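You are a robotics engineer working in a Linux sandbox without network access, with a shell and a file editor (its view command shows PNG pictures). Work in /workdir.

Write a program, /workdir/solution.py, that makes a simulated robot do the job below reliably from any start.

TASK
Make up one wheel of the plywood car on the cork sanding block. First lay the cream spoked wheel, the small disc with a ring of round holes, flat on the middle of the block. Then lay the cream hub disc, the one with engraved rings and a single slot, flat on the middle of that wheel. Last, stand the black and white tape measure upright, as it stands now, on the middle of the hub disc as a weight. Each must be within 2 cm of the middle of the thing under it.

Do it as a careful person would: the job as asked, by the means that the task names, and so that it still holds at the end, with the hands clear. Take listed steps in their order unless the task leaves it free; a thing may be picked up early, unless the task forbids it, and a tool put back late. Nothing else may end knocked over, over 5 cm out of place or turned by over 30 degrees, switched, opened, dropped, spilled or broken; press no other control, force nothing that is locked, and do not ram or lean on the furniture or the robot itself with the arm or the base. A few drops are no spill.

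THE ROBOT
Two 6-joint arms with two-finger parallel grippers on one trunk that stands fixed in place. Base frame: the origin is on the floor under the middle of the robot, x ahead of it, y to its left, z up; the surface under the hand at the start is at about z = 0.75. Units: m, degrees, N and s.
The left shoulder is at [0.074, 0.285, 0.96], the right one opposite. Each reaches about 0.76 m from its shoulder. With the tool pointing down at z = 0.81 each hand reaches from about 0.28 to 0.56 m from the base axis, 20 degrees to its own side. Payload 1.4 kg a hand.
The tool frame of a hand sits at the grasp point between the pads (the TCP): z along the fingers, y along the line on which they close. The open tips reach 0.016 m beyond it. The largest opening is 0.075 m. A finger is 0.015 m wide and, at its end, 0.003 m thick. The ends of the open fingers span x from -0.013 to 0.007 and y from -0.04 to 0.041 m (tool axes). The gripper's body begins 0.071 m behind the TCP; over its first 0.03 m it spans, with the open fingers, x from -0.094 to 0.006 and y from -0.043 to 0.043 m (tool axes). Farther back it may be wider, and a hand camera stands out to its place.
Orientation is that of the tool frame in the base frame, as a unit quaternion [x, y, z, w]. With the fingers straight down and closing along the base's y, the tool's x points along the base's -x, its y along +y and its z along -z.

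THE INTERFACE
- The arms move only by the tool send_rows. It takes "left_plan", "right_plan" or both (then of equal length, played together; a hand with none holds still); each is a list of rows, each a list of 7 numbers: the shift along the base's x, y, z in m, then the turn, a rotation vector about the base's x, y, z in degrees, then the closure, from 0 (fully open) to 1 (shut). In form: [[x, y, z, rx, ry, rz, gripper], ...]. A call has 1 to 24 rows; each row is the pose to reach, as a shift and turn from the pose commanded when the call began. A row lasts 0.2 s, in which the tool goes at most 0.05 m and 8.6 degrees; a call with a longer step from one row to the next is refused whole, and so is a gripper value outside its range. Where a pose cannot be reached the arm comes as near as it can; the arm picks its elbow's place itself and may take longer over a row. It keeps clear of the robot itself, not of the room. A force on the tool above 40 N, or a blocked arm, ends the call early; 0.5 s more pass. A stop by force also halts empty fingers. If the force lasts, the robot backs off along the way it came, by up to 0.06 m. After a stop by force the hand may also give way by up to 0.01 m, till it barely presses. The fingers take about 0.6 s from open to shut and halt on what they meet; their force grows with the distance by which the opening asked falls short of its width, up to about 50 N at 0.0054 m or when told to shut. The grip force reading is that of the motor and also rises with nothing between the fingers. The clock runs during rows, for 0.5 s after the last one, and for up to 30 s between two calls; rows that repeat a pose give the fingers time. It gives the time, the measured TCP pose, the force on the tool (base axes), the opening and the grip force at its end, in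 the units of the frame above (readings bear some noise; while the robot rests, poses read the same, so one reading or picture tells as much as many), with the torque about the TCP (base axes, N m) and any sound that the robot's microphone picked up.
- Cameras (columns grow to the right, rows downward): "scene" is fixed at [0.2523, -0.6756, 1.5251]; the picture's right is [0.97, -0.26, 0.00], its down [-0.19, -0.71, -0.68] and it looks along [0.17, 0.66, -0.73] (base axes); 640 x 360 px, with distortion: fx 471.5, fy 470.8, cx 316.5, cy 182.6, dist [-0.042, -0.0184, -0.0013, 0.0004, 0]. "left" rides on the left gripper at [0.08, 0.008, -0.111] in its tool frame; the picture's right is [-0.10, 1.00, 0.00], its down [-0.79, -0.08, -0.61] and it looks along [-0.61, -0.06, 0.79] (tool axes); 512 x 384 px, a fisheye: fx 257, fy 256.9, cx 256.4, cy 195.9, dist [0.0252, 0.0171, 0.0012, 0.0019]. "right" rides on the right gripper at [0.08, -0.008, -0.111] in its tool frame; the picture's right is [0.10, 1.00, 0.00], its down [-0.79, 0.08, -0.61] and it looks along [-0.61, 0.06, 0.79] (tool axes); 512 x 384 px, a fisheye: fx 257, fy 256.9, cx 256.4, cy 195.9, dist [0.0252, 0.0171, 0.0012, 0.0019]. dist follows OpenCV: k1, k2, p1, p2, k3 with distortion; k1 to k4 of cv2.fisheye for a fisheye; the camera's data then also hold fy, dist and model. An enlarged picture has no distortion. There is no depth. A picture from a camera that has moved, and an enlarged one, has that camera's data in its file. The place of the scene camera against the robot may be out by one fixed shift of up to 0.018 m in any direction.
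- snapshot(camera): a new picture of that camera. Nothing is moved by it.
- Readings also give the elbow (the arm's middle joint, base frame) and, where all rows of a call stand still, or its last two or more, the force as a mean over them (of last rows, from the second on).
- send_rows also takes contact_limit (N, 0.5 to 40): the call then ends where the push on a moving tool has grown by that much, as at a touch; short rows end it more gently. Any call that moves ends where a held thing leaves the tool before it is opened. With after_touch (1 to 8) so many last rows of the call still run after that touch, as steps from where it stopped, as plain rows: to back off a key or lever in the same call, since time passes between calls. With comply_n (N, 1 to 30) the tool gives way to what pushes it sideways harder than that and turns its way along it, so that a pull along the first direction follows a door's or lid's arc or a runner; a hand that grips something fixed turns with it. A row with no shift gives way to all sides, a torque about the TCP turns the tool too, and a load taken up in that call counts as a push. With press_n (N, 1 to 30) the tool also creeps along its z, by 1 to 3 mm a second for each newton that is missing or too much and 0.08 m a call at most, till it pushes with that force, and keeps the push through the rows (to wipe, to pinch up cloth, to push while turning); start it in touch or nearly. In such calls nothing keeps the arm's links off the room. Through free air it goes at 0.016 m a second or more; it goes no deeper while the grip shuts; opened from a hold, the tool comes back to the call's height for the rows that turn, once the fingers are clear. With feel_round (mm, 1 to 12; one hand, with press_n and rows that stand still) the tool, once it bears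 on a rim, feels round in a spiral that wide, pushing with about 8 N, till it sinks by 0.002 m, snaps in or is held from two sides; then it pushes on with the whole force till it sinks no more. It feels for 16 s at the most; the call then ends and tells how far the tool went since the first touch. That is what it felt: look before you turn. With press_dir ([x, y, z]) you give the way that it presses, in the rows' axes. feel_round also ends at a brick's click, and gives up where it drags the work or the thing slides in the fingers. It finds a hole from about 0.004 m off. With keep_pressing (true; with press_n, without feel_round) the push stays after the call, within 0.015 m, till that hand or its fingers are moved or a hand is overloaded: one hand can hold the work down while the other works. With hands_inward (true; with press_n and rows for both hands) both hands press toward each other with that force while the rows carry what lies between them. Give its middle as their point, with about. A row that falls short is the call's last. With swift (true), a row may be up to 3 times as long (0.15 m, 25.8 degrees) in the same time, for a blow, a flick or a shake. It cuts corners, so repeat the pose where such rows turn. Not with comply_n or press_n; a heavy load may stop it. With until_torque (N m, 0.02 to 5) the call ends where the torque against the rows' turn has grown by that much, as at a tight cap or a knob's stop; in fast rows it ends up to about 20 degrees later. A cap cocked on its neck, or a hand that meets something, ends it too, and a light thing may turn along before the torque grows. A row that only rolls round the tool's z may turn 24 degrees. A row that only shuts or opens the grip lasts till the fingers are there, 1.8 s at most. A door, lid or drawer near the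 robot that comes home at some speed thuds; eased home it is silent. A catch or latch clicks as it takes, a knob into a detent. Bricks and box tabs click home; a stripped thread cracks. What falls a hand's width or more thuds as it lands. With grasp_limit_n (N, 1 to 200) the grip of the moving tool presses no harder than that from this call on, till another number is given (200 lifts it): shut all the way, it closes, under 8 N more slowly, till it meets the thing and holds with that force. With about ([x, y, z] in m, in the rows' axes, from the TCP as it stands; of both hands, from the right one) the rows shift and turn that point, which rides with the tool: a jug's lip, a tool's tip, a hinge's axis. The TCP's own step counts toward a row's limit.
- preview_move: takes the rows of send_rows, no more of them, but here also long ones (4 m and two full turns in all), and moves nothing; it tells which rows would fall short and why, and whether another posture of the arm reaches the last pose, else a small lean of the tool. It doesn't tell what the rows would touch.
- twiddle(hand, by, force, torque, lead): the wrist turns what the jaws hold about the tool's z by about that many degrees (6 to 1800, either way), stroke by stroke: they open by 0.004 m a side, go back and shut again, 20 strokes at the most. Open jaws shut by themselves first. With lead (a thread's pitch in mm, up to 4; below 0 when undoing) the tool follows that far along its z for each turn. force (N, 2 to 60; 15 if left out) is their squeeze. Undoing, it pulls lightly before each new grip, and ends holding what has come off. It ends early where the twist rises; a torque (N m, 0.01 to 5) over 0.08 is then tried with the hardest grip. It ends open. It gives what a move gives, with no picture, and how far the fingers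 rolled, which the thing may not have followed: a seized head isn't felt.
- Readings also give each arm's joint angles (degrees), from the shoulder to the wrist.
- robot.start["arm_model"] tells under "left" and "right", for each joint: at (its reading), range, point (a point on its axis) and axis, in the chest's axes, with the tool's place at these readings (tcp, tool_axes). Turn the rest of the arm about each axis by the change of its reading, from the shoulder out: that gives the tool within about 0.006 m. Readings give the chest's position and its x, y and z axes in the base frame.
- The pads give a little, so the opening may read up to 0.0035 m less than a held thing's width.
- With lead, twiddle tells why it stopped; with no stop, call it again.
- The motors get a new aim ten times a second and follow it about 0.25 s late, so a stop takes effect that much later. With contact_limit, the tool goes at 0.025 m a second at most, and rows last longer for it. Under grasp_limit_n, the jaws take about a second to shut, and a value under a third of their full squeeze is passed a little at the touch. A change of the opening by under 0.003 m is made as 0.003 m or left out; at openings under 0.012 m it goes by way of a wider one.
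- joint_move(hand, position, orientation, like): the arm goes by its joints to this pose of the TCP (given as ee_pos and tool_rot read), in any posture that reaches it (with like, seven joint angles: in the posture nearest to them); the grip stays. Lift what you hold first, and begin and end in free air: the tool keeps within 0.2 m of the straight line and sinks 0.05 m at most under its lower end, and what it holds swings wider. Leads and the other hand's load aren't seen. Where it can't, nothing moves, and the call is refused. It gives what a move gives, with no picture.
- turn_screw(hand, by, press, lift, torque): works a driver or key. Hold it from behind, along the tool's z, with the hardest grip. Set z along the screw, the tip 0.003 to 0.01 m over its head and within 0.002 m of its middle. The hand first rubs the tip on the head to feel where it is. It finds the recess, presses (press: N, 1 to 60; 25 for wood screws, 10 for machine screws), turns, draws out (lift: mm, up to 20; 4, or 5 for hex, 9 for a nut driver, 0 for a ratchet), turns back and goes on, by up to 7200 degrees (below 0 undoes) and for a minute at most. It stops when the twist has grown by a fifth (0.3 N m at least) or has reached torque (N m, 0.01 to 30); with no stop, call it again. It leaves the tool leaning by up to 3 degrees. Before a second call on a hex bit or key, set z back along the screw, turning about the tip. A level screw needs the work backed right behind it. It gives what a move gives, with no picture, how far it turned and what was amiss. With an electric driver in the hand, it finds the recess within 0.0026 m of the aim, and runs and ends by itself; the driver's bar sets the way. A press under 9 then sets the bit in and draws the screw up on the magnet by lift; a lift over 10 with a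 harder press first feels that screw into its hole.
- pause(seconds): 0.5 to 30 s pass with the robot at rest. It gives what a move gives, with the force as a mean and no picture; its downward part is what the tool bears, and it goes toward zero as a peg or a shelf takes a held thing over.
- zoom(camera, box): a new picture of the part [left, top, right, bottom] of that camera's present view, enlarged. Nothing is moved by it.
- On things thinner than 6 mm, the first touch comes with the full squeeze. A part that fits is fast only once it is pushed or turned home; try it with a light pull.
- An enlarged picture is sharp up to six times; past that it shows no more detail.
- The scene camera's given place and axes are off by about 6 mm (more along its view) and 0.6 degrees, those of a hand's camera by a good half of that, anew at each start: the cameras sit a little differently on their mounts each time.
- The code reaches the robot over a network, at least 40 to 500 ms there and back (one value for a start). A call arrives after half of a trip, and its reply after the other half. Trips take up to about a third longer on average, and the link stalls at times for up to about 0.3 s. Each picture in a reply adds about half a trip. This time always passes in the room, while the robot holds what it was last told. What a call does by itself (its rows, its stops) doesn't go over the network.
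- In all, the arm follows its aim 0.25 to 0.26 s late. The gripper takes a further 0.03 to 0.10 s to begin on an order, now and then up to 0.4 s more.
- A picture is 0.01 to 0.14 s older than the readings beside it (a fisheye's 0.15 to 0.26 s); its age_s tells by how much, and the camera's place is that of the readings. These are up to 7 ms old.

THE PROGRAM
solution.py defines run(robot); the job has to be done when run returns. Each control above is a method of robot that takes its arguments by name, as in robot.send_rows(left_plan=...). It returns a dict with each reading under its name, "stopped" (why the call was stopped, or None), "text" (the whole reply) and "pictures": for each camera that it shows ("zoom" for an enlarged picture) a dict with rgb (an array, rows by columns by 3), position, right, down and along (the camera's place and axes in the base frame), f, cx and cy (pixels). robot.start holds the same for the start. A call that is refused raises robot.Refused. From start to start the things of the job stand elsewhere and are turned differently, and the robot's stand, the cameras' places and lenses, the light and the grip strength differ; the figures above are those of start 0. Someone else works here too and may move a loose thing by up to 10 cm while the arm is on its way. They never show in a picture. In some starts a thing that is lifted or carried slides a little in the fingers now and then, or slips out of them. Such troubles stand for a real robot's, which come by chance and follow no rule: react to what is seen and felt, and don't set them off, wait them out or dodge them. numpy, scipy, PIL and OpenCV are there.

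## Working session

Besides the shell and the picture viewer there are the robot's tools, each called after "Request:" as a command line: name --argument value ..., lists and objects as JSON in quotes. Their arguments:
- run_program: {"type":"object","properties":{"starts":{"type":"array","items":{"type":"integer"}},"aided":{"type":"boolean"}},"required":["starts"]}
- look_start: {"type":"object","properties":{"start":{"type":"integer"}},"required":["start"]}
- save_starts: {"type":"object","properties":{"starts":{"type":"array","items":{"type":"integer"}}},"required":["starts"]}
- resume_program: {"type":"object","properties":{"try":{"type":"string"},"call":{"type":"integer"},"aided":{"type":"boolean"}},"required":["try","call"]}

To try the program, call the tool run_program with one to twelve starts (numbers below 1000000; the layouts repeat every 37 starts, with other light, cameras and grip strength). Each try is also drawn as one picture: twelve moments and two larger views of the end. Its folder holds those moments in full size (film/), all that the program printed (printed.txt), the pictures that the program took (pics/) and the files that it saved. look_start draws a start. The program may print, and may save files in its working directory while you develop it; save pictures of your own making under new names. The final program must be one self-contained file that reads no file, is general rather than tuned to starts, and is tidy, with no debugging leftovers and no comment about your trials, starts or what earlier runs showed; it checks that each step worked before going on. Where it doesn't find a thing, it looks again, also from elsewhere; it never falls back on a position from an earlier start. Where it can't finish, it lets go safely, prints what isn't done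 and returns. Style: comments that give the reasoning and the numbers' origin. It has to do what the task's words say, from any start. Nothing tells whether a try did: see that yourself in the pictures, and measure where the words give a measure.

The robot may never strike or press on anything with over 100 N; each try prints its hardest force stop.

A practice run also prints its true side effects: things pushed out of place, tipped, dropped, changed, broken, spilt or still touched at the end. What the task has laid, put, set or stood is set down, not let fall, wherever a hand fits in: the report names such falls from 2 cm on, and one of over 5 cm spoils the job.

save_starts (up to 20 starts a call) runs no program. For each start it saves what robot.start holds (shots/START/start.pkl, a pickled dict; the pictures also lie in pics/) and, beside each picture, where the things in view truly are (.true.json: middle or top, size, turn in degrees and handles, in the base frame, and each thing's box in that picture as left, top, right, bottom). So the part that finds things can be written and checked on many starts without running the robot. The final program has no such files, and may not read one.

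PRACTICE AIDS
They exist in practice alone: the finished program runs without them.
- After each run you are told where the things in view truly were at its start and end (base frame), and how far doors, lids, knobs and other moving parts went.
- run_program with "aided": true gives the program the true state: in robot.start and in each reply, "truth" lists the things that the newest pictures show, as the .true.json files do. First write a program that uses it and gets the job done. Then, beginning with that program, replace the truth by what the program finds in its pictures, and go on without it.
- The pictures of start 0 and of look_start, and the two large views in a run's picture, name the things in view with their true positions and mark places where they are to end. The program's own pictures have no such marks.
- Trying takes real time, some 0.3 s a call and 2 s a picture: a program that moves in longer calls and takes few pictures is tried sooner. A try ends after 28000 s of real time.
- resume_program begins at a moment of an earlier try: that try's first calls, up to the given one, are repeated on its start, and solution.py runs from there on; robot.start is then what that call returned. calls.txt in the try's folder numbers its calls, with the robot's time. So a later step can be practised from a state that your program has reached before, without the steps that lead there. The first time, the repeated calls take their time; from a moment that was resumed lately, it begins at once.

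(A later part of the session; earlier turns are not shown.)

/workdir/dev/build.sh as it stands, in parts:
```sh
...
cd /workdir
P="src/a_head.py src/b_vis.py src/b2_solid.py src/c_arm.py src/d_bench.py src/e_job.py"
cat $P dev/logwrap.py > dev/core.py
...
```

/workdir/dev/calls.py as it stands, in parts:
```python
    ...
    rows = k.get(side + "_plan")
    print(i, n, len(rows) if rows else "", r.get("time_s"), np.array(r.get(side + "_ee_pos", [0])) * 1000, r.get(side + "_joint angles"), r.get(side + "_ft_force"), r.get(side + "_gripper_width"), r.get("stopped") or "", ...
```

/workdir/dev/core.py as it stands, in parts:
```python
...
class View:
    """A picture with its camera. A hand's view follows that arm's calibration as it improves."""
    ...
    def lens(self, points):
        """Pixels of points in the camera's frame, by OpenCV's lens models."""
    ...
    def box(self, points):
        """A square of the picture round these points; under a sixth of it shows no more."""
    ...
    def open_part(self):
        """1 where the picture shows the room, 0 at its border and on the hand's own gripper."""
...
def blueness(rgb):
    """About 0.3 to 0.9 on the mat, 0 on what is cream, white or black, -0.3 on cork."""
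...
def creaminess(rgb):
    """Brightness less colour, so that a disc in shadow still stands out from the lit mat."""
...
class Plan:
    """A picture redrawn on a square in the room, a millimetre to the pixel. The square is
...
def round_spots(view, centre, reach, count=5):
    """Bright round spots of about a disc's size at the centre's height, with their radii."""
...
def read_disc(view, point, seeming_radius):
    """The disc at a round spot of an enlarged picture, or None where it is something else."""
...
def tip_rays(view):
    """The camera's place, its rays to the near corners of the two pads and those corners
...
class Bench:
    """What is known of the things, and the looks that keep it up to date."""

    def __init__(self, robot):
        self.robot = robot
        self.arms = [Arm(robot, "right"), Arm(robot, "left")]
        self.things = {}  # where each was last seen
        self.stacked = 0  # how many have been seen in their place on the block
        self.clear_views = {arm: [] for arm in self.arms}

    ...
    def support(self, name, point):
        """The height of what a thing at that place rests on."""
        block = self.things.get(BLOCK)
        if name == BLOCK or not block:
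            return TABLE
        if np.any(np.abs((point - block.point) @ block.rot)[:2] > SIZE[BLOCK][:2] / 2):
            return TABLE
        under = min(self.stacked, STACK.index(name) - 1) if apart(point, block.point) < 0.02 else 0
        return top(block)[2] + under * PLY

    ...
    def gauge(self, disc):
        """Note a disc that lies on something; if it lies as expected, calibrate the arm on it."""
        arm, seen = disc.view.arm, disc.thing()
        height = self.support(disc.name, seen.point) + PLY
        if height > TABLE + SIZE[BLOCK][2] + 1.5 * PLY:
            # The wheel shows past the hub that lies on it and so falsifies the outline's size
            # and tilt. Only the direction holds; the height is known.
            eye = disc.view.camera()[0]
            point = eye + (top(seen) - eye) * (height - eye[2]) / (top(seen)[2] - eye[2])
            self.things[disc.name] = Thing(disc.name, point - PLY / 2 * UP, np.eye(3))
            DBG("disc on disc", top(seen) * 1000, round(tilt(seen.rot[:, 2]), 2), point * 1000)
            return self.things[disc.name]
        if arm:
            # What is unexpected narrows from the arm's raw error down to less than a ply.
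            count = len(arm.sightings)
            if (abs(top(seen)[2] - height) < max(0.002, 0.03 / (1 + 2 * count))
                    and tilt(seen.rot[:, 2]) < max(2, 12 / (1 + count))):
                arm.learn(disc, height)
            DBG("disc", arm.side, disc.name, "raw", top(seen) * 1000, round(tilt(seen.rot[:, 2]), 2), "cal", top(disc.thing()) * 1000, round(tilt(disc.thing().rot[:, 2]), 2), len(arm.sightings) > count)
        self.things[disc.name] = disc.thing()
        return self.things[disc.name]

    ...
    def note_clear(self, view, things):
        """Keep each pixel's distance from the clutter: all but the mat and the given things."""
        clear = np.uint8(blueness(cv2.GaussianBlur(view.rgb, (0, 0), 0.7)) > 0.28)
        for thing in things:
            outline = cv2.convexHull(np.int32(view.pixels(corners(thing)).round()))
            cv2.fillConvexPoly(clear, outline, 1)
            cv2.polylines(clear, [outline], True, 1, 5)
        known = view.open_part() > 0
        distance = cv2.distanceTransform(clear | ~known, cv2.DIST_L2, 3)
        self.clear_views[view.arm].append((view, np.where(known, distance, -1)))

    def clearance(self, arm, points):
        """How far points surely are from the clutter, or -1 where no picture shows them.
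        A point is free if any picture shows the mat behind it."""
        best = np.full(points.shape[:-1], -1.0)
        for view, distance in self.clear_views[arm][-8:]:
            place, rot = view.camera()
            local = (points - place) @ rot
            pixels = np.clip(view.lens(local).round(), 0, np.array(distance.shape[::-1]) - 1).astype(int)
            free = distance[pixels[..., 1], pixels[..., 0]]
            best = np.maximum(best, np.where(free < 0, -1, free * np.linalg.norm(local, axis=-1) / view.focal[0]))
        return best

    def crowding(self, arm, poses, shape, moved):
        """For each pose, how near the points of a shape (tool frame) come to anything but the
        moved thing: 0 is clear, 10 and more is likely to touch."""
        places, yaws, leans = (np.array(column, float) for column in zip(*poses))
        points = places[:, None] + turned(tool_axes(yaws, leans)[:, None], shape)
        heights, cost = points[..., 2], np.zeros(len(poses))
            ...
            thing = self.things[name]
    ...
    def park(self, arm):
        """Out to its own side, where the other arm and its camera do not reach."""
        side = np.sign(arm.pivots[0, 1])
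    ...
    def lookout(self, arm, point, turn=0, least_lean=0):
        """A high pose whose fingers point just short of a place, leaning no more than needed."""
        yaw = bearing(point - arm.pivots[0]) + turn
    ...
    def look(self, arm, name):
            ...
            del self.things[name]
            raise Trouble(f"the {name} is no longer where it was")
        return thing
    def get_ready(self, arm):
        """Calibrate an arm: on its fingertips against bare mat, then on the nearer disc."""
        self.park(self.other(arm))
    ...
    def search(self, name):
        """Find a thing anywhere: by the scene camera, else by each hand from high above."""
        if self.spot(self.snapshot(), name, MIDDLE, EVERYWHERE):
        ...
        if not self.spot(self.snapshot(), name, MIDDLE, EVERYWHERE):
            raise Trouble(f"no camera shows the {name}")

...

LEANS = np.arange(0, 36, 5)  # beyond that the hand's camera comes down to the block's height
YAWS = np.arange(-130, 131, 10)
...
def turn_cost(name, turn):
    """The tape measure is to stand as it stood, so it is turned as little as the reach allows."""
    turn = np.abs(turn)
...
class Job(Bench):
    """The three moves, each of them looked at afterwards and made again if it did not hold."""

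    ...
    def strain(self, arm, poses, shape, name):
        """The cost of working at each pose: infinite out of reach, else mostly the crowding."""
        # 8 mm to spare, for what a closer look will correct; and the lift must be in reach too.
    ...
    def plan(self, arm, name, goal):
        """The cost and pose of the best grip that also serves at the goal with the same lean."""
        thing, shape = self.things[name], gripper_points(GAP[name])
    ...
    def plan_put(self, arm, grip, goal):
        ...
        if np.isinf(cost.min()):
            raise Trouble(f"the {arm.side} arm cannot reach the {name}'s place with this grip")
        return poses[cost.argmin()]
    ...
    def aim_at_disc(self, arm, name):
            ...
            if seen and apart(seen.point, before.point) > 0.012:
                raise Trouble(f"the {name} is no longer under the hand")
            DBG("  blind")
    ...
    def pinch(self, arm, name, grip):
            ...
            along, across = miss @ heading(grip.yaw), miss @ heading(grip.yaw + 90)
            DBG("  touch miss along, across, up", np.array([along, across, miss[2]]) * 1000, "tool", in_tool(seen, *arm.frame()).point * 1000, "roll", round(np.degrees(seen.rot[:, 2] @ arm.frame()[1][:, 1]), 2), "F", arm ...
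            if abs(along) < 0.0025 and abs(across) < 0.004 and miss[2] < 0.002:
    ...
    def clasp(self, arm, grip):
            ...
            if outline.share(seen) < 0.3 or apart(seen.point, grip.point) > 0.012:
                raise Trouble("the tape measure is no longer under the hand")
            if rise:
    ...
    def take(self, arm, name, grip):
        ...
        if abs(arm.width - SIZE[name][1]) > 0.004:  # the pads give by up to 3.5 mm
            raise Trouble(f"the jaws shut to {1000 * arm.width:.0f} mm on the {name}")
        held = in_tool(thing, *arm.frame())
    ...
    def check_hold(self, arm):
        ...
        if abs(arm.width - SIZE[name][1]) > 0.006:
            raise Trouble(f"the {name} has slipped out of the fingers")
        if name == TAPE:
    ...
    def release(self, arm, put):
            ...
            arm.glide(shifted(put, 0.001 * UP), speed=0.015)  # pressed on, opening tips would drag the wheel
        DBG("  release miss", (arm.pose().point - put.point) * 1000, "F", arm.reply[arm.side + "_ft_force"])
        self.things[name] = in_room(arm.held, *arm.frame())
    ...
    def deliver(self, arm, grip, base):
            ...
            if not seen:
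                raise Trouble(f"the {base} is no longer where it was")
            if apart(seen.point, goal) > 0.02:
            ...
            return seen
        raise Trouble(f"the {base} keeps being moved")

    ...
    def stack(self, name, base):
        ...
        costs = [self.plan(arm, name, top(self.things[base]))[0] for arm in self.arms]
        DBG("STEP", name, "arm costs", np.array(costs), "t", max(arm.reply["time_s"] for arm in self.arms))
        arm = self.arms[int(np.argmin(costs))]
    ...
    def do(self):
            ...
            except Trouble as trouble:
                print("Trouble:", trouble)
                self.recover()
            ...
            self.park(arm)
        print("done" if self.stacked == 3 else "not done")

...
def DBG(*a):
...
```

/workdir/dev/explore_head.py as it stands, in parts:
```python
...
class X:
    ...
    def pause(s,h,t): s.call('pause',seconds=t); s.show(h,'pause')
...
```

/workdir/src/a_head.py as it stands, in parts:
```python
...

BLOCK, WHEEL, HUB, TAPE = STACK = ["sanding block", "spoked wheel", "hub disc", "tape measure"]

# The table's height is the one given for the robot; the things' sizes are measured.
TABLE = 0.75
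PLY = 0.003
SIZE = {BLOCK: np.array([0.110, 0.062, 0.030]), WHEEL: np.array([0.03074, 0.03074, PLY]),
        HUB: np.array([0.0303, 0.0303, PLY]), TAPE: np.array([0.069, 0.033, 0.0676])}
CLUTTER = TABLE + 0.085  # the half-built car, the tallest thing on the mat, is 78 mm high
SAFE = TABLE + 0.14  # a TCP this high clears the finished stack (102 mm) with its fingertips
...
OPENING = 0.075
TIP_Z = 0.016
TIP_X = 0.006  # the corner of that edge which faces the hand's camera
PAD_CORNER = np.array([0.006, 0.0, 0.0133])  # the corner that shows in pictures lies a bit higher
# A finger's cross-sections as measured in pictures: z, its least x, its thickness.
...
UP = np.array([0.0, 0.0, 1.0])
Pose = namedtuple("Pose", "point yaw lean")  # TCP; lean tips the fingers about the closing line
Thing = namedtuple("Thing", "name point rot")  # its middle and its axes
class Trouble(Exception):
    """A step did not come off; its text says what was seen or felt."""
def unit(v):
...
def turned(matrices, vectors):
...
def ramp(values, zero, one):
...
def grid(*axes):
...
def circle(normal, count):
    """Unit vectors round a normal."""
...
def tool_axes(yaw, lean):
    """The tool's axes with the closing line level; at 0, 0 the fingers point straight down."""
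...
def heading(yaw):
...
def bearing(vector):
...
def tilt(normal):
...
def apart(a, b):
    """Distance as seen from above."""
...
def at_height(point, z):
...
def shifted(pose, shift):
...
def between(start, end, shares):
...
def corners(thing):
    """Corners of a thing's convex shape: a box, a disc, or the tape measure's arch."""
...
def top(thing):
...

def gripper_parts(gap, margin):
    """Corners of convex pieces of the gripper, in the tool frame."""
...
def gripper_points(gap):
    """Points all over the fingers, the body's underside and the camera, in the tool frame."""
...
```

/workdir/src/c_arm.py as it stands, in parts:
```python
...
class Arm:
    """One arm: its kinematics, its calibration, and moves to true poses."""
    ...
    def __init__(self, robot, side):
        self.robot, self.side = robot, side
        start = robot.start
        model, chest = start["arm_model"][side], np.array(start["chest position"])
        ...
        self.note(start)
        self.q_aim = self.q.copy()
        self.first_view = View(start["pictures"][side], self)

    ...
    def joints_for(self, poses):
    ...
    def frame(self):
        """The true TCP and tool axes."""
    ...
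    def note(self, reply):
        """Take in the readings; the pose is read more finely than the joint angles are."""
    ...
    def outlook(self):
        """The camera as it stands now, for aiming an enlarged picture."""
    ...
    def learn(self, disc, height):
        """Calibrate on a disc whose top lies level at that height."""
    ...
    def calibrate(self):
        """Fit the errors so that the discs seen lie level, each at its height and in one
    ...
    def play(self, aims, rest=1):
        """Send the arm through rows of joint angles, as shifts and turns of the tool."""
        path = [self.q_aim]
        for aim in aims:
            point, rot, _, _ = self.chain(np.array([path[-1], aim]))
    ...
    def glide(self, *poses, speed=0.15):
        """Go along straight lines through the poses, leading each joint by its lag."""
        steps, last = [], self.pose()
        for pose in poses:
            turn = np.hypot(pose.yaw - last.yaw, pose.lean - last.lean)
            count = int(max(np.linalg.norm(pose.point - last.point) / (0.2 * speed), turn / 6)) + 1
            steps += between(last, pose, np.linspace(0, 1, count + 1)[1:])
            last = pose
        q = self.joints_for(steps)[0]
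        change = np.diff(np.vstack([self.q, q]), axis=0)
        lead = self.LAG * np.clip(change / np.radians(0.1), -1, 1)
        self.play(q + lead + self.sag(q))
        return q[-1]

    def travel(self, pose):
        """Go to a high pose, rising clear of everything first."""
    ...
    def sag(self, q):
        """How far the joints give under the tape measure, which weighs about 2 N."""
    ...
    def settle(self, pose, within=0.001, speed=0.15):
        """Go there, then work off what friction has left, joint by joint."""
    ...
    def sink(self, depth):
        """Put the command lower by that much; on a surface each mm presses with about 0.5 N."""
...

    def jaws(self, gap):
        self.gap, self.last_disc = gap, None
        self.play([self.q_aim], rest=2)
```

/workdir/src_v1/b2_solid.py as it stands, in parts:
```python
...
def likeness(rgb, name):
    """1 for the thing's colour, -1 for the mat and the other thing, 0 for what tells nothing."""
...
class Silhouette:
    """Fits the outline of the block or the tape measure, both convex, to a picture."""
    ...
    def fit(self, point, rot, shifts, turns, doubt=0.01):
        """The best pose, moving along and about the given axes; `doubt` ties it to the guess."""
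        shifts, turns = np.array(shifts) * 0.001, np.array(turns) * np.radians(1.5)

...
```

```bash
cd /workdir && cat > dev/sub.py <<'EOF'
def sub(path, old, new):
    s = open(path).read()
    assert s.count(old) == 1, (path, old, s.count(old))
    open(path, "w").write(s.replace(old, new))
EOF
PYTHONPATH=dev python - <<'EOF'
from sub import sub
sub("src/a_head.py", """def gripper_parts(gap, margin):""", """def foot(thing):
    return at_height(thing.point, thing.point[2] - SIZE[thing.name][2] / 2)


def distance_to(thing, points):
    beyond = np.abs((points - thing.point) @ thing.rot)
    if thing.name in DISCS:
        beyond[..., 0], beyond[..., 1] = np.hypot(beyond[..., 0], beyond[..., 1]), 0
    return np.linalg.norm(np.maximum(beyond - SIZE[thing.name] / 2, 0), axis=-1)


def gripper_parts(gap, margin):""")
sub("src/a_head.py", """"hub disc", "tape measure"]
""", """"hub disc", "tape measure"]
DISCS = (WHEEL, HUB)
""")
sub("src/b2_solid.py", "np.array(turns) * np.radians(1.5)", "np.reshape(turns, (-1, 3)) * np.radians(1.5)")
sub("src/c_arm.py", """        self.q_aim = self.q.copy()
        self.first_view""", """        self.q_aim, self.at_rest = self.q.copy(), True
        self.first_view""")
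sub("src/c_arm.py", """        path = [self.q_aim]
""", """        path, self.at_rest = [self.q_aim], False
""")
sub("src/c_arm.py", """        \"\"\"Go along straight lines through the poses, leading each joint by its lag.\"\"\"
        steps, last = [], self.pose()
        for pose in poses:
            turn = np.hypot(pose.yaw - last.yaw, pose.lean - last.lean)
            count = int(max(np.linalg.norm(pose.point - last.point) / (0.2 * speed), turn / 6)) + 1
            steps += between(last, pose, np.linspace(0, 1, count + 1)[1:])
            last = pose
        q = self.joints_for(steps)[0]
        change = np.diff(np.vstack([self.q, q]), axis=0)
        lead = self.LAG * np.clip(change / np.radians(0.1), -1, 1)
        self.play(q + lead + self.sag(q))
        return q[-1]
""", """        \"\"\"Go along straight lines through the poses, easing in and out of each, and lead each
        joint by its lag in the direction in which it last turned.\"\"\"
        steps, last = [], self.pose()
        for pose in poses:
            turn = np.hypot(pose.yaw - last.yaw, pose.lean - last.lean)
            count = int(max(np.linalg.norm(pose.point - last.point) / (0.2 * speed), turn / 5)) + 2
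            steps += between(last, pose, np.sin(np.linspace(0, np.pi / 2, count + 1)[1:]) ** 2)
            last = pose
        q, leads = self.joints_for(steps)[0], [np.zeros(6)]
        for change in np.diff(np.vstack([self.q, q]), axis=0):
            leads.append(np.clip(leads[-1] + change / np.radians(0.1), -1, 1))
        self.play(q + self.LAG * leads[1:] + self.sag(q))
        return q[-1]

    def come_to_rest(self):
        \"\"\"The soft arm sways by a centimetre for a second or two after a move, far more than
        its motors read, so a picture is only good for measuring once they stand quite still.\"\"\"
        for _ in range(3):
            if not self.at_rest:
                before = self.frame()[0]
                self.note(self.robot.pause(seconds=0.5))
                self.at_rest = np.linalg.norm(self.frame()[0] - before) < 0.0005
""")
EOF
cat > src/d_bench.py <<'EOF'


# ---------------------------------------------------------------------------- the bench

MIDDLE, EVERYWHERE = np.array([0.42, 0.0, TABLE]), 0.46  # all that the two arms can reach
NEARBY = 0.14  # someone may move a thing by 0.1 m, and an uncalibrated look is 0.04 m out


class Bench:
    """What is known of the things, and the looks that keep it up to date."""

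    def __init__(self, robot):
        self.robot = robot
        self.arms = [Arm(robot, "left"), Arm(robot, "right")]
        self.things = {}  # where each was last seen
        self.stacked = 0  # how many have been seen in their place on the block
        self.clear_views = {arm: [] for arm in self.arms}

    def other(self, arm):
        return self.arms[1 - self.arms.index(arm)]

    def support(self, name, point):
        """The height of what a thing at that place rests on."""
        block = self.things.get(BLOCK)
        if name == BLOCK or not block or distance_to(block, at_height(point, block.point[2])) > 0:
            return TABLE
        under = min(self.stacked, STACK.index(name) - 1) if apart(point, block.point) < 0.02 else 0
        return top(block)[2] + under * PLY

    def summit(self):
        """Where the next thing belongs."""
        return top(self.things[BLOCK]) + self.stacked * PLY * UP

    # -- reading pictures

    def snapshot(self, arm=None):
        camera = arm.side if arm else "scene"
        return View(self.robot.snapshot(camera=camera)["pictures"][camera], arm)

    def zoom(self, view, points):
        reply = self.robot.zoom(camera=view.arm.side if view.arm else "scene", box=view.box(points))
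        return View(reply["pictures"]["zoom"], view.arm)

    def close_up(self, view, point, reach):
        """The disc in an enlarged picture of that place, or None."""
        close = self.zoom(view, point + (reach + 0.018) * circle(UP, 8))
        return next(filter(None, (read_disc(close, *spot) for spot in round_spots(close, point, reach, 3))), None)

    def gauge(self, disc):
        """Note a disc that lies on something; if it lies as expected, calibrate the arm on it."""
        arm, seen = disc.view.arm, disc.thing()
        height = self.support(disc.name, seen.point) + PLY
        if height > TABLE + SIZE[BLOCK][2] + 1.5 * PLY:
            # The wheel shows past the hub that lies on it and so falsifies the outline's size
            # and tilt. Only the direction holds; the height is known.
            eye = disc.view.camera()[0]
            point = eye + (top(seen) - eye) * (height - eye[2]) / (top(seen)[2] - eye[2])
            DBG("disc on disc", top(seen) * 1000, round(tilt(seen.rot[:, 2]), 2), point * 1000)
            seen = Thing(disc.name, point - PLY / 2 * UP, np.eye(3))
        elif arm:
            # What is unexpected narrows from the arm's raw error down to less than a ply.
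            count = len(arm.sightings)
            if (abs(top(seen)[2] - height) < max(0.002, 0.03 / (1 + 2 * count))
                    and tilt(seen.rot[:, 2]) < max(2, 12 / (1 + count))):
                arm.learn(disc, height)
            DBG("disc", arm.side, disc.name, "raw", top(seen) * 1000, round(tilt(seen.rot[:, 2]), 2), "cal", top(disc.thing()) * 1000, round(tilt(disc.thing().rot[:, 2]), 2), len(arm.sightings) > count)
            seen = disc.thing()
        self.things[disc.name] = seen
        return seen

    def spot_discs(self, view, names, centre, reach):
        """Note and return those of the named discs that a fresh picture shows near there."""
        seen = {}
        for point, _ in round_spots(view, at_height(centre, max(centre[2], TABLE + PLY)), reach):
            disc = len(seen) < len(names) and self.close_up(view, point, 0.012)
            if disc and disc.name in names and disc.name not in seen:
                seen[disc.name] = self.gauge(disc)
        return seen

    def spot_solid(self, view, name, centre, reach):
        floors = {TABLE, self.summit()[2]} if name == TAPE and BLOCK in self.things else {TABLE}
        fits = [(share, fit) for floor in floors
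                for share, fit in Silhouette(view, name, at_height(centre, floor + SIZE[name][2] / 2),
                                             reach).search(np.eye(3))
                if share > 0.3 and abs(self.support(name, fit.point) - floor) < 0.01]
        if not fits:
            return None
        share, self.things[name] = max(fits, key=lambda pair: pair[0])
        DBG("solid", view.arm.side if view.arm else "scene", name, self.things[name].point * 1000, round(bearing(self.things[name].rot[:, 0])), round(share, 2))
        return self.things[name]

    def spot(self, view, name):
        """Whether the picture shows the thing anywhere."""
        if name in DISCS:
            return any(self.spot_discs(view, [name], centre, reach) for centre, reach in
                       [(MIDDLE, EVERYWHERE)] + [(self.summit(), 0.06)] * (BLOCK in self.things)) \
                if BLOCK in self.things else bool(self.spot_discs(view, [name], MIDDLE, EVERYWHERE))
        return bool(self.spot_solid(view, name, MIDDLE, EVERYWHERE))

    def inspect(self, arm, discs=(), centre=None):
        """A picture from where the hand is, and what it shows of the block, the tape measure
        and the named discs near that centre."""
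        arm.come_to_rest()
        view, seen = self.snapshot(arm), {}
        # The block comes first, as it tells what the others rest on.
        for name in (BLOCK, TAPE):
            if name in self.things and not (arm.held and arm.held.name == name):
                seen[name] = self.spot_solid(view, name, self.things[name].point, NEARBY)
        if discs:
            seen.update(self.spot_discs(view, discs, self.summit() + PLY * UP if centre is None else centre, NEARBY))
        seen = {name: thing for name, thing in seen.items() if thing}
        self.note_clear(view, seen.values())
        return view, seen

    def bare_cream(self, view, thing):
        """The area in which a lower disc shows on the block beside the topmost thing."""
        plan = Plan(view, top(self.things[BLOCK]), 0.04)
        beside = plan.known.astype(np.uint8)
        outline = cv2.convexHull(np.int32(plan.pixels(corners(thing)).round()))
        cv2.fillConvexPoly(beside, outline, 0)
        cv2.polylines(beside, [outline], True, 0, 7)  # 3 mm for the outline's error
        cream = creaminess(cv2.GaussianBlur(plan.rgb, (0, 0), 1.0))
        cork = likeness(plan.rgb, BLOCK) > 0.9
        pale = (cream > 2 * np.median(cream[cork])) & (np.abs(blueness(plan.rgb)) < 0.15)
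        return np.sum(pale * beside) * plan.STEP ** 2

    # -- room to move in

    def note_clear(self, view, things):
        """Keep each pixel's distance from the clutter: all but the mat and the given things."""
        clear = np.uint8(blueness(cv2.GaussianBlur(view.rgb, (0, 0), 0.7)) > 0.28)
        for thing in things:
            outline = cv2.convexHull(np.int32(view.pixels(corners(thing)).round()))
            cv2.fillConvexPoly(clear, outline, 1)
            cv2.polylines(clear, [outline], True, 1, 5)
        known = view.open_part() > 0
        distance = cv2.distanceTransform(clear | ~known, cv2.DIST_L2, 3)
        self.clear_views[view.arm].append((view, np.where(known, distance, -1)))

    def clearance(self, arm, points):
        """How far points surely are from the clutter, or -1 where no picture shows them.
        A point is free if any picture shows the mat behind it."""
        best = np.full(points.shape[:-1], -1.0)
        for view, distance in self.clear_views[arm][-8:]:
            place, rot = view.camera()
            local = (points - place) @ rot
            pixels = np.clip(view.lens(local).round(), 0, np.array(distance.shape[::-1]) - 1).astype(int)
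            free = distance[pixels[..., 1], pixels[..., 0]]
            best = np.maximum(best, np.where(free < 0, -1, free * np.linalg.norm(local, axis=-1) / view.focal[0]))
        return best

    def crowding(self, arm, poses, shape, moved):
        """For each pose, how near the points of a shape (tool frame) come to anything but the
        moved thing: 0 is clear, 10 and more is likely to touch."""
        places, yaws, leans = (np.array(column, float) for column in zip(*poses))
        points = places[:, None] + turned(tool_axes(yaws, leans)[:, None], shape)
        heights, cost = points[..., 2], np.zeros(len(poses))
        for name, thing in self.things.items():
            upper = self.support(name, thing.point) + SIZE[name][2]
            on_top = name != TAPE and heights.min(1) > upper - 0.003
            margin = 0.007 if name in DISCS else 0.015
            if name != moved:
                cost += np.where(on_top, 0, 30 * ramp(distance_to(thing, points).min(1), margin, 0) ** 2)
        if self.clear_views[arm]:
            clearance = self.clearance(arm, points)
            near = np.where(clearance < 0, 0.1, ramp(clearance, 0.007, 0) ** 2)
            # Near the mat a point that is not seen free is in the clutter; higher up it may
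            # only lie in front of flat parts, so there it takes many points to count.
            cost += 12 * (near * (heights < TABLE + 0.006)).max(1) + 0.4 * (near * (heights < CLUTTER)).sum(1)
        return cost

    # -- going to look

    def park(self, arm):
        """Out to its own side, where the other arm and its camera do not reach."""
        pose = Pose(np.array([0.27, 0.42 * arm.outward, TABLE + 0.2]), 20 * arm.outward, 0)
        if apart(arm.pose().point, pose.point) > 0.05:
            arm.travel(pose)

    def lookout(self, arm, point, turn, least_lean):
        """A high pose whose fingers point just short of a place, leaning no more than needed."""
        yaw = bearing(point - arm.pivots[0]) + turn
        poses = [Pose(at_height(point, SAFE) - (0.015 + (SAFE - TABLE) * np.tan(np.radians(lean))) * heading(yaw),
                      yaw, lean) for lean in range(least_lean, 41, 5)]
        reached = arm.joints_for(poses)[1]
        return poses[reached.argmax() if reached.any() else -1]

    def look(self, arm, name, all_round=False):
        """Go and look at a thing, from up to three sides; returns the last picture and what it shows."""
        self.park(self.other(arm))
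        for turn, lean in [(0, 0), (40, 10), (-40, 20)]:
            point = self.things[name].point
            arm.travel(self.lookout(arm, point, turn, lean))
            if name == BLOCK:
                view, seen = self.inspect(arm, DISCS)
            else:
                view, seen = self.inspect(arm, [name] * (name in DISCS), point)
            # Only from right over it is a thing seen well; it may have been moved meanwhile.
            if name in seen and apart(seen[name].point, point) < 0.04 and not all_round:
                break
        if name not in seen:
            del self.things[name]
            raise Trouble(f"the {name} is no longer where it was")
        return view, seen

    def get_ready(self, arm):
        """Calibrate an arm: on its fingertips against bare mat, then on the nearer disc."""
        self.park(self.other(arm))
        for out in (0.3, 0.2, 0.1, 0.4):
            if arm.tip_rays is None:
                arm.travel(Pose(np.array([0.27, out * arm.outward, SAFE]), 0, 0))
                point, rot = arm.frame()
                tips = point + grid([TIP_X], [-0.05, 0.05], [TIP_Z]) @ rot.T
                arm.tip_rays = tip_rays(self.zoom(arm.outlook(), tips))
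                arm.calibrate()
                DBG("tips", arm.side, arm.tip_rays is not None, arm.errors[12:] * 1000)
        self.look(arm, min(DISCS, key=lambda name: apart(self.things[name].point, arm.pivots[0])), all_round=True)
        arm.ready = True

    def search(self, name):
        """Find a thing anywhere: by the scene camera, else by each hand from high above."""
        if self.spot(self.snapshot(), name):
            return
        for arm in self.arms:
            self.park(arm)
        if self.spot(self.snapshot(), name):
            return
        for x, out, lean in [(0.36, 0.12, 0), (0.42, 0.25, 15), (0.42, 0.0, 15), (0.27, 0.2, 0)]:
            for arm in self.arms:
                arm.travel(Pose(np.array([x, out * arm.outward, TABLE + 0.22]), 0, lean))
                arm.come_to_rest()
                if self.spot(self.snapshot(arm), name):
                    return
                self.park(arm)
        raise Trouble(f"no camera shows the {name}")
EOF
PYTHONPATH=dev python - <<'EOF'
from sub import sub
sub("src/d_bench.py", """        if name in DISCS:
            return any(self.spot_discs(view, [name], centre, reach) for centre, reach in
                       [(MIDDLE, EVERYWHERE)] + [(self.summit(), 0.06)] * (BLOCK in self.things)) \\
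                if BLOCK in self.things else bool(self.spot_discs(view, [name], MIDDLE, EVERYWHERE))
        return bool(self.spot_solid(view, name, MIDDLE, EVERYWHERE))
""", """        find, names = (self.spot_discs, [name]) if name in DISCS else (self.spot_solid, name)
        return bool(find(view, names, MIDDLE, EVERYWHERE))
""")
sub("src/c_arm.py", """        self.robot, self.side = robot, side
""", """        self.robot, self.side, self.outward = robot, side, 1 if side == "left" else -1
""")
EOF
cat > src/e_job.py <<'EOF'


# ---------------------------------------------------------------------------- the job

LEANS = np.arange(0, 36, 5)  # beyond that the hand's camera comes down to the block's height
YAWS = np.arange(-130, 131, 10)
# The jaws open 7 mm a side round a disc and 12 mm round the tape measure, to fit in by neighbours.
GAP = {WHEEL: 0.044, HUB: 0.044, TAPE: 0.058}
# How far a thing can slide down in the fingers and still be held.
SLIDE = {WHEEL: 0.0, HUB: 0.0, TAPE: 0.02}
# From the near rim of a disc between the fingertips toward the hand's camera (tool frame).
SIGHT_LINE = np.linspace([0.022, 0, 0.008], [0.05, 0, -0.05], 8)


def grip_pose(thing, yaw, lean):
    """A disc is pinched with the fingertips on the ground. The tape measure is held a little
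    over its middle, so that it hangs straight."""
    if thing.name == TAPE:
        return Pose(thing.point + 0.008 * UP, yaw, lean)
    # Of a leaning fingertip only the corner is as low as the rim, so that must meet its middle.
    back = np.interp(lean, [0, 10, 25, 35], [0.005, 0.0035, 0.0015, 0.0008])
    corner = foot(thing) - back * heading(yaw)
    return Pose(corner - tool_axes(yaw, lean) @ [TIP_X, 0, TIP_Z], yaw, lean)


def in_tool(thing, point, rot):
    return Thing(thing.name, (thing.point - point) @ rot, rot.T @ thing.rot)


def in_room(thing, point, rot):
    return Thing(thing.name, point + rot @ thing.point, rot @ thing.rot)


def put_pose(held, goal, like):
    """A pose turned like the given one, with the held thing's middle over the goal and its
    lowest point or a fingertip's at that height."""
    rot = tool_axes(like.yaw, like.lean)
    lowest = (np.vstack([corners(held), [TIP_X, 0, TIP_Z]]) @ rot[2]).min()
    return like._replace(point=goal - at_height(rot @ held.point, lowest))


def turn_cost(name, turn):
    """The tape measure is to stand as it stood, so it is turned as little as the reach allows."""
    turn = np.abs(turn)
    return turn / 15 + np.maximum(turn - 25, 0) / 2 if name == TAPE else turn / 100


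class Job(Bench):
    """The three moves, each of them looked at afterwards and made again if it did not hold."""

    # -- planning

    def strain(self, arm, poses, name):
        """The cost of working at each pose: infinite out of reach, else mostly the crowding."""
        # 8 mm to spare, for what a closer look will correct; and the lift must be in reach too.
        farther = [shifted(pose, 0.008 * unit(at_height(pose.point - arm.pivots[0], 0)) + rise * UP)
                   for rise in (0, 0.06) for pose in poses]
        q, reached = arm.joints_for(farther)
        cost = (self.crowding(arm, poses, gripper_points(GAP[name]), name)
                + np.array([pose.lean for pose in poses]) / 15 + np.abs(q[:len(poses), -1]) / 3)
        return np.where(reached.reshape(2, -1).all(0), cost, np.inf)

    def plan(self, arm, name, goal):
        """The cost and pose of the best grip that also serves at the goal with the same lean."""
        thing = self.things[name]
        yaws = YAWS if name in DISCS else (bearing(thing.rot[:, 0]) + 90) % 180 + np.array([-270, -90, 90])
        there = thing._replace(point=goal + SIZE[name][2] / 2 * UP)
        picks = [grip_pose(thing, yaw, lean) for lean in LEANS for yaw in yaws]
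        puts = [grip_pose(there, yaw, lean) for lean in LEANS for yaw in YAWS]
        onward = (self.strain(arm, puts, name).reshape(len(LEANS), 1, -1)
                  + turn_cost(name, yaws[:, None] - YAWS)).min(2).ravel()
        if name in DISCS:
            onward += np.minimum(self.crowding(arm, picks, SIGHT_LINE, name) / 4, 5)
        else:  # second best: a grip 12 mm higher keeps the fingertips over a block beside it
            picks, onward = picks + [shifted(pose, 0.012 * UP) for pose in picks], np.r_[onward, onward + 3]
        cost = self.strain(arm, picks, name) + onward
        cost[[abs(pose.yaw) > YAWS.max() for pose in picks]] = np.inf
        return cost.min(), picks[cost.argmin()]

    def plan_put(self, arm, grip, goal):
        name = arm.held.name
        yaws = np.array([yaw for yaw in grip.yaw + np.arange(-150, 151, 5) if abs(yaw) <= YAWS.max()])
        poses = [put_pose(arm.held, goal, grip._replace(yaw=yaw)) for yaw in yaws]
        cost = self.strain(arm, poses, name) + turn_cost(name, yaws - grip.yaw)
        if np.isinf(cost.min()):
            raise Trouble(f"the {arm.side} arm cannot reach the {name}'s place with this grip")
        DBG(" put", poses[cost.argmin()], round(cost.min(), 1))
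        return poses[cost.argmin()]

    def free_spot(self, arm, name):
        """A patch of bare mat, 0.14 m across, where both arms can work."""
        spots = grid([0.30, 0.34, 0.38, 0.42], np.linspace(-0.18, 0.18, 13), [TABLE])
        patch = np.vstack([radius * circle(UP, 24) for radius in np.linspace(0.005, 0.07, 10)])
        cost = self.crowding(arm, [Pose(spot, 0, 0) for spot in spots], patch, name) + 20 * np.abs(spots[:, 1])
        return spots[cost.argmin()]

    # -- taking hold

    def aim_at_disc(self, arm, name):
        """A close look on the way down. None if something hides the disc: then the last look
        holds, and the jaws' width will tell."""
        arm.come_to_rest()
        before = self.things[name]
        disc = self.close_up(arm.outlook(), top(before), 0.012)
        if disc and disc.name == name:
            return disc
        self.inspect(arm, [name], before.point)
        if apart(self.things[name].point, before.point) > 0.012:
            raise Trouble(f"the {name} is no longer under the hand")
        DBG("  blind")
        return None

    def pinch(self, arm, name, grip):
        """Both fingertips down beside a disc; returns it as last seen."""
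        arm.glide(shifted(grip, 0.035 * UP), speed=0.08)
        disc = self.aim_at_disc(arm, name)
        seen = self.gauge(disc) if disc else self.things[name]
        grip, drift = grip_pose(seen, grip.yaw, grip.lean), np.zeros(3)
        for _ in range(3):
            aim = shifted(grip, -drift)
            arm.settle(shifted(aim, 0.008 * UP), speed=0.04)
            arm.glide(aim, speed=0.015)
            arm.sink(0.007)  # through the joints' friction, to rest on the tips with a few N
            disc = self.aim_at_disc(arm, name)
            seen = disc.thing() if disc else seen
            now = arm.pose()
            miss = now.point - grip_pose(seen, now.yaw, now.lean).point
            along, across = miss @ heading(grip.yaw), miss @ heading(grip.yaw + 90)
            DBG("  touch miss along, across, up", np.array([along, across, miss[2]]) * 1000, "tool", in_tool(seen, *arm.frame()).point * 1000, "roll", round(np.degrees(seen.rot[:, 2] @ arm.frame()[1][:, 1]), 2), "F", arm.reply[arm.side + "_ft_force"])
            # The tip's edge is 12 mm long, the jaws centre the disc, and its rim is 3 mm high.
            if abs(along) < 0.0025 and abs(across) < 0.004 and miss[2] < 0.002:
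                break
            drift += at_height(miss, np.clip(miss[2], 0, 0.003))
        return seen

    def aim_at_tape(self, arm):
        arm.come_to_rest()
        before = self.things[TAPE]
        outline = Silhouette(self.snapshot(arm), TAPE, before.point, 0.02, level=False)
        seen = outline.fit(before.point, before.rot, np.eye(3)[:2], [UP])
        DBG("  clasp", seen.point * 1000, round(bearing(seen.rot[:, 0]), 1), round(outline.share(seen), 2))
        if outline.share(seen) < 0.3 or apart(seen.point, before.point) > 0.015:
            raise Trouble("the tape measure is no longer under the hand")
        self.things[TAPE] = seen
        return seen

    def clasp(self, arm, grip):
        """Down on both sides of the tape measure; returns it as last seen."""
        over = foot(self.things[TAPE])[2] + SIZE[TAPE][2] + TIP_Z + 0.012
        arm.glide(grip._replace(point=at_height(grip.point, over)), speed=0.08)
        seen = self.aim_at_tape(arm)
        yaw = grip.yaw + (bearing(seen.rot[:, 0]) - grip.yaw + 90) % 180 - 90
        for height in (over, grip.point[2]):
            arm.settle(Pose(at_height(seen.point, height), yaw, grip.lean), 0.002, speed=0.05)
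        return self.aim_at_tape(arm)

    def take(self, arm, name, grip):
        arm.gap = GAP[name]
        arm.travel(grip._replace(point=at_height(grip.point, SAFE)))
        thing = self.pinch(arm, name, grip) if name in DISCS else self.clasp(arm, grip)
        arm.jaws(0)
        DBG("  width", arm.width)
        if abs(arm.width - SIZE[name][1]) > 0.004:  # the pads give by up to 3.5 mm
            raise Trouble(f"the jaws shut to {1000 * arm.width:.0f} mm on the {name}")
        held = in_tool(thing, *arm.frame())
        arm.held = held._replace(point=held.point * [1, 0, 1])  # the jaws have centred it

    def check_hold(self, arm):
        """See how the thing sits in the fingers now; it may have slid."""
        name = arm.held.name
        if not arm.holds():
            raise Trouble(f"the {name} has slipped out of the fingers")
        point, rot = arm.frame()
        guess = in_room(arm.held, point, rot)
        if name in DISCS:
            disc = self.close_up(arm.outlook(), top(guess), 0.012)
            seen = disc.thing() if disc and disc.name == name else guess
        else:
            # Its distance from the camera shows badly, but it can hardly slide any way but down.
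            outline = Silhouette(self.snapshot(arm), TAPE, guess.point, 0.03, level=False)
            seen = outline.fit(guess.point, guess.rot, [UP, 0.1 * guess.rot[:, 0]], [], doubt=0.05)
            DBG("  share", round(outline.share(seen), 2))
            seen = seen if outline.share(seen) > 0.3 else guess
        DBG("  held", name, "moved", (seen.point - guess.point) * 1000, "at", seen.point * 1000, "tilt", round(tilt(seen.rot[:, 2]), 1), arm.width, seen is guess)
        arm.held = in_tool(seen, point, rot)

    # -- carrying and setting down

    def carry(self, arm, goal, put):
        """To a pose beside and over the goal, from where the held thing does not hide it. The
        lowest way is taken that would be clear even after a slide, so that a slip is a short fall."""
        here, name = arm.pose(), arm.held.name
        down = -UP @ arm.frame()[1]
        shape = np.vstack([gripper_points(arm.width), corners(arm.held), corners(arm.held) + SLIDE[name] * down])
        across = (0.055 if name in DISCS else 0.09) * heading(put.yaw + 90)  # the latter clears the block
        side = np.sign((here.point - put.point) @ across) or 1
        routes, costs = [], []
        for rise in (0.016, 0.035, 0.065):  # the last clears the car from the block's height
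            for way in (side, -side):
                end = shifted(put, way * across + rise * UP)
                start = here._replace(point=at_height(here.point, max(end.point[2], here.point[2] + 0.016)))
                path = between(start, end, np.linspace(0, 1, 12))
                routes.append((rise * UP, way * across, start))
                costs.append(self.crowding(arm, path, shape, name).max() + 60 * rise + (way != side)
                             + 100 * (not arm.joints_for([end])[1][0]))
        DBG("  routes", np.array(costs))
        rise, aside, start = routes[np.argmin(costs)]
        arm.glide(start, speed=0.05)
        self.check_hold(arm)
        end = shifted(put_pose(arm.held, goal, put), rise + aside)
        slid = max(end.point[2] - put.point[2] - rise[2], 0)
        arm.glide(shifted(start, slid * UP), end, speed=0.1)

    def set_down(self, arm, goal, put):
        """From beside the goal: over it, down onto it, and away upward."""
        name, here = arm.held.name, arm.pose()
        self.check_hold(arm)
        put = put_pose(arm.held, goal, put)
        height = max(here.point[2], put.point[2] + 0.012 + SLIDE[name])
        arm.glide(*(pose._replace(point=at_height(pose.point, height)) for pose in (here, put)), speed=0.07)
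        if name == TAPE:
            self.check_hold(arm)
            put = put_pose(arm.held, goal, put)
        arm.settle(shifted(put, 0.008 * UP), 0.0012, speed=0.04)
        if name == TAPE:
            arm.glide(put, speed=0.015)
            arm.sink(0.003)  # till the hub bears its weight
        else:
            arm.glide(shifted(put, 0.001 * UP), speed=0.015)  # pressed on, opening tips would drag the wheel
        DBG("  release miss", (arm.pose().point - put.point) * 1000, "F", arm.reply[arm.side + "_ft_force"])
        self.let_go(arm)

    def let_go(self, arm):
        """Open, a little at first so that the thing is not flicked, and rise straight up."""
        if arm.held:
            thing = in_room(arm.held, *arm.frame())
            self.things[thing.name], arm.held = thing, None
            arm.jaws(SIZE[thing.name][1] + 0.008)
            if thing.name == TAPE:
                arm.jaws(GAP[TAPE])
        elif arm.gap == 0:
            arm.jaws(arm.width + 0.008)
        here = arm.pose()
        arm.glide(here._replace(point=at_height(here.point, max(SAFE, here.point[2]))), speed=0.06)
        arm.gap = OPENING

    def deliver(self, arm, grip):
        """Set the held thing on top of the stack, wherever that is by then."""
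        base = STACK[self.stacked]
        for _ in range(3):
            goal = self.summit()
            put = self.plan_put(arm, grip, goal)
            self.carry(arm, goal, put)
            seen = self.inspect(arm, [base] * (base in DISCS))[1]
            if base not in seen or apart(seen[base].point, self.summit()) > 0.02:
                raise Trouble(f"the {base} is no longer where it was")
            if apart(seen[base].point, goal) < 0.025:
                return self.set_down(arm, at_height(seen[base].point, top(seen[base])[2]), put)
        raise Trouble(f"the {base} keeps being moved")

    def move(self, arm, name, spot=None):
        """Take a thing to the top of the stack, or to a spot on the mat. If that cannot be
        done, it is put back."""
        self.look(arm, name)
        cost, grip = self.plan(arm, name, self.summit() if spot is None else spot)
        DBG(" grip", arm.side, round(cost, 1), grip.point * 1000, grip.yaw, grip.lean)
        if np.isinf(cost):
            raise Trouble(f"the {name} is out of the {arm.side} arm's reach")
        try:
            self.take(arm, name, grip)
            grip, origin = arm.pose(), foot(self.things[name])
            if spot is None:
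                self.deliver(arm, grip)
            else:
                self.bring(arm, spot, self.plan_put(arm, grip, spot))
        except Trouble:
            if arm.holds():
                self.bring(arm, origin, put_pose(arm.held, origin, grip))
            raise

    def bring(self, arm, goal, put):
        self.carry(arm, goal, put)
        self.set_down(arm, goal, put)

    # -- the steps

    def review(self, arm, within):
        """Look at the block and count what is rightly stacked on it. The lowest thing that
        shows is the top of the stack; those under it were counted before they were covered."""
        view, seen = self.look(arm, BLOCK)
        level = next((level for level in (1, 2, 3) if STACK[level] in seen), 0)
        thing = seen[STACK[level]]
        off = apart(thing.point, seen[BLOCK].point)
        cream = self.bare_cream(view, thing) if level else 0
        DBG(" review", level, (thing.point - seen[BLOCK].point) * 1000, "tilt", round(tilt(thing.rot[:, 2]), 1), "cream", round(cream * 1e6))
        if not level or off > 0.03 or cream > 3e-4:  # two fifths of a disc
            self.stacked = 0
        elif level <= self.stacked + 1:
            self.stacked = level - (off > within or tilt(thing.rot[:, 2]) > 4)

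    def step(self, within):
        """The next move, and a look at what came of it."""
        for name in [BLOCK] + STACK[self.stacked + 1:]:
            if name not in self.things:
                self.search(name)
        for arm in self.arms:
            if not arm.ready:
                self.get_ready(arm)
        name = STACK[self.stacked + 1]
        # What belongs higher up but lies on the block is set aside first; so is what one arm
        # must pass on to the other.
        early = [each for each in STACK[self.stacked + 2:] if self.support(each, self.things[each].point) > TABLE]
        costs = [self.plan(arm, name, self.summit())[0] for arm in self.arms]
        DBG("STEP", name, "arm costs", np.array(costs), early, "t", max(arm.reply["time_s"] for arm in self.arms))
        if early or np.isinf(min(costs)):
            name = early[-1] if early else name
            arm = min(self.arms, key=lambda arm: apart(arm.pivots[0], self.things[name].point))
            self.look(arm, name)
            self.move(arm, name, self.free_spot(arm, name))
        else:
            arm, before = self.arms[np.argmin(costs)], self.stacked
            self.review(arm, within)
            if self.stacked != before:
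                return
            self.move(arm, name)
        self.review(arm, within)

    def do(self):
        for attempt in range(12):
            try:
                # Things within 10 mm of the block's middle are within the task's 20 mm of each
                # other. Retries may use a little more, rather than take all apart again.
                self.step(within=np.interp(attempt, [2, 6], [0.01, 0.016]))
            except Trouble as trouble:
                print("Trouble:", trouble)
                for arm in self.arms:
                    if arm.gap < OPENING:
                        self.let_go(arm)
            if self.stacked == 3:
                break
        for arm in self.arms:
            self.park(arm)
        print("done" if self.stacked == 3 else "not done")


def run(robot):
    Job(robot).do()
EOF
PYTHONPATH=dev python - <<'EOF'
from sub import sub
sub("src/c_arm.py", """    def jaws(self, gap):
""", """    def holds(self):
        return bool(self.held) and abs(self.width - SIZE[self.held.name][1]) < 0.006

    def jaws(self, gap):
""")
EOF
bash dev/build.sh
```

```text
1334 solution.py
```

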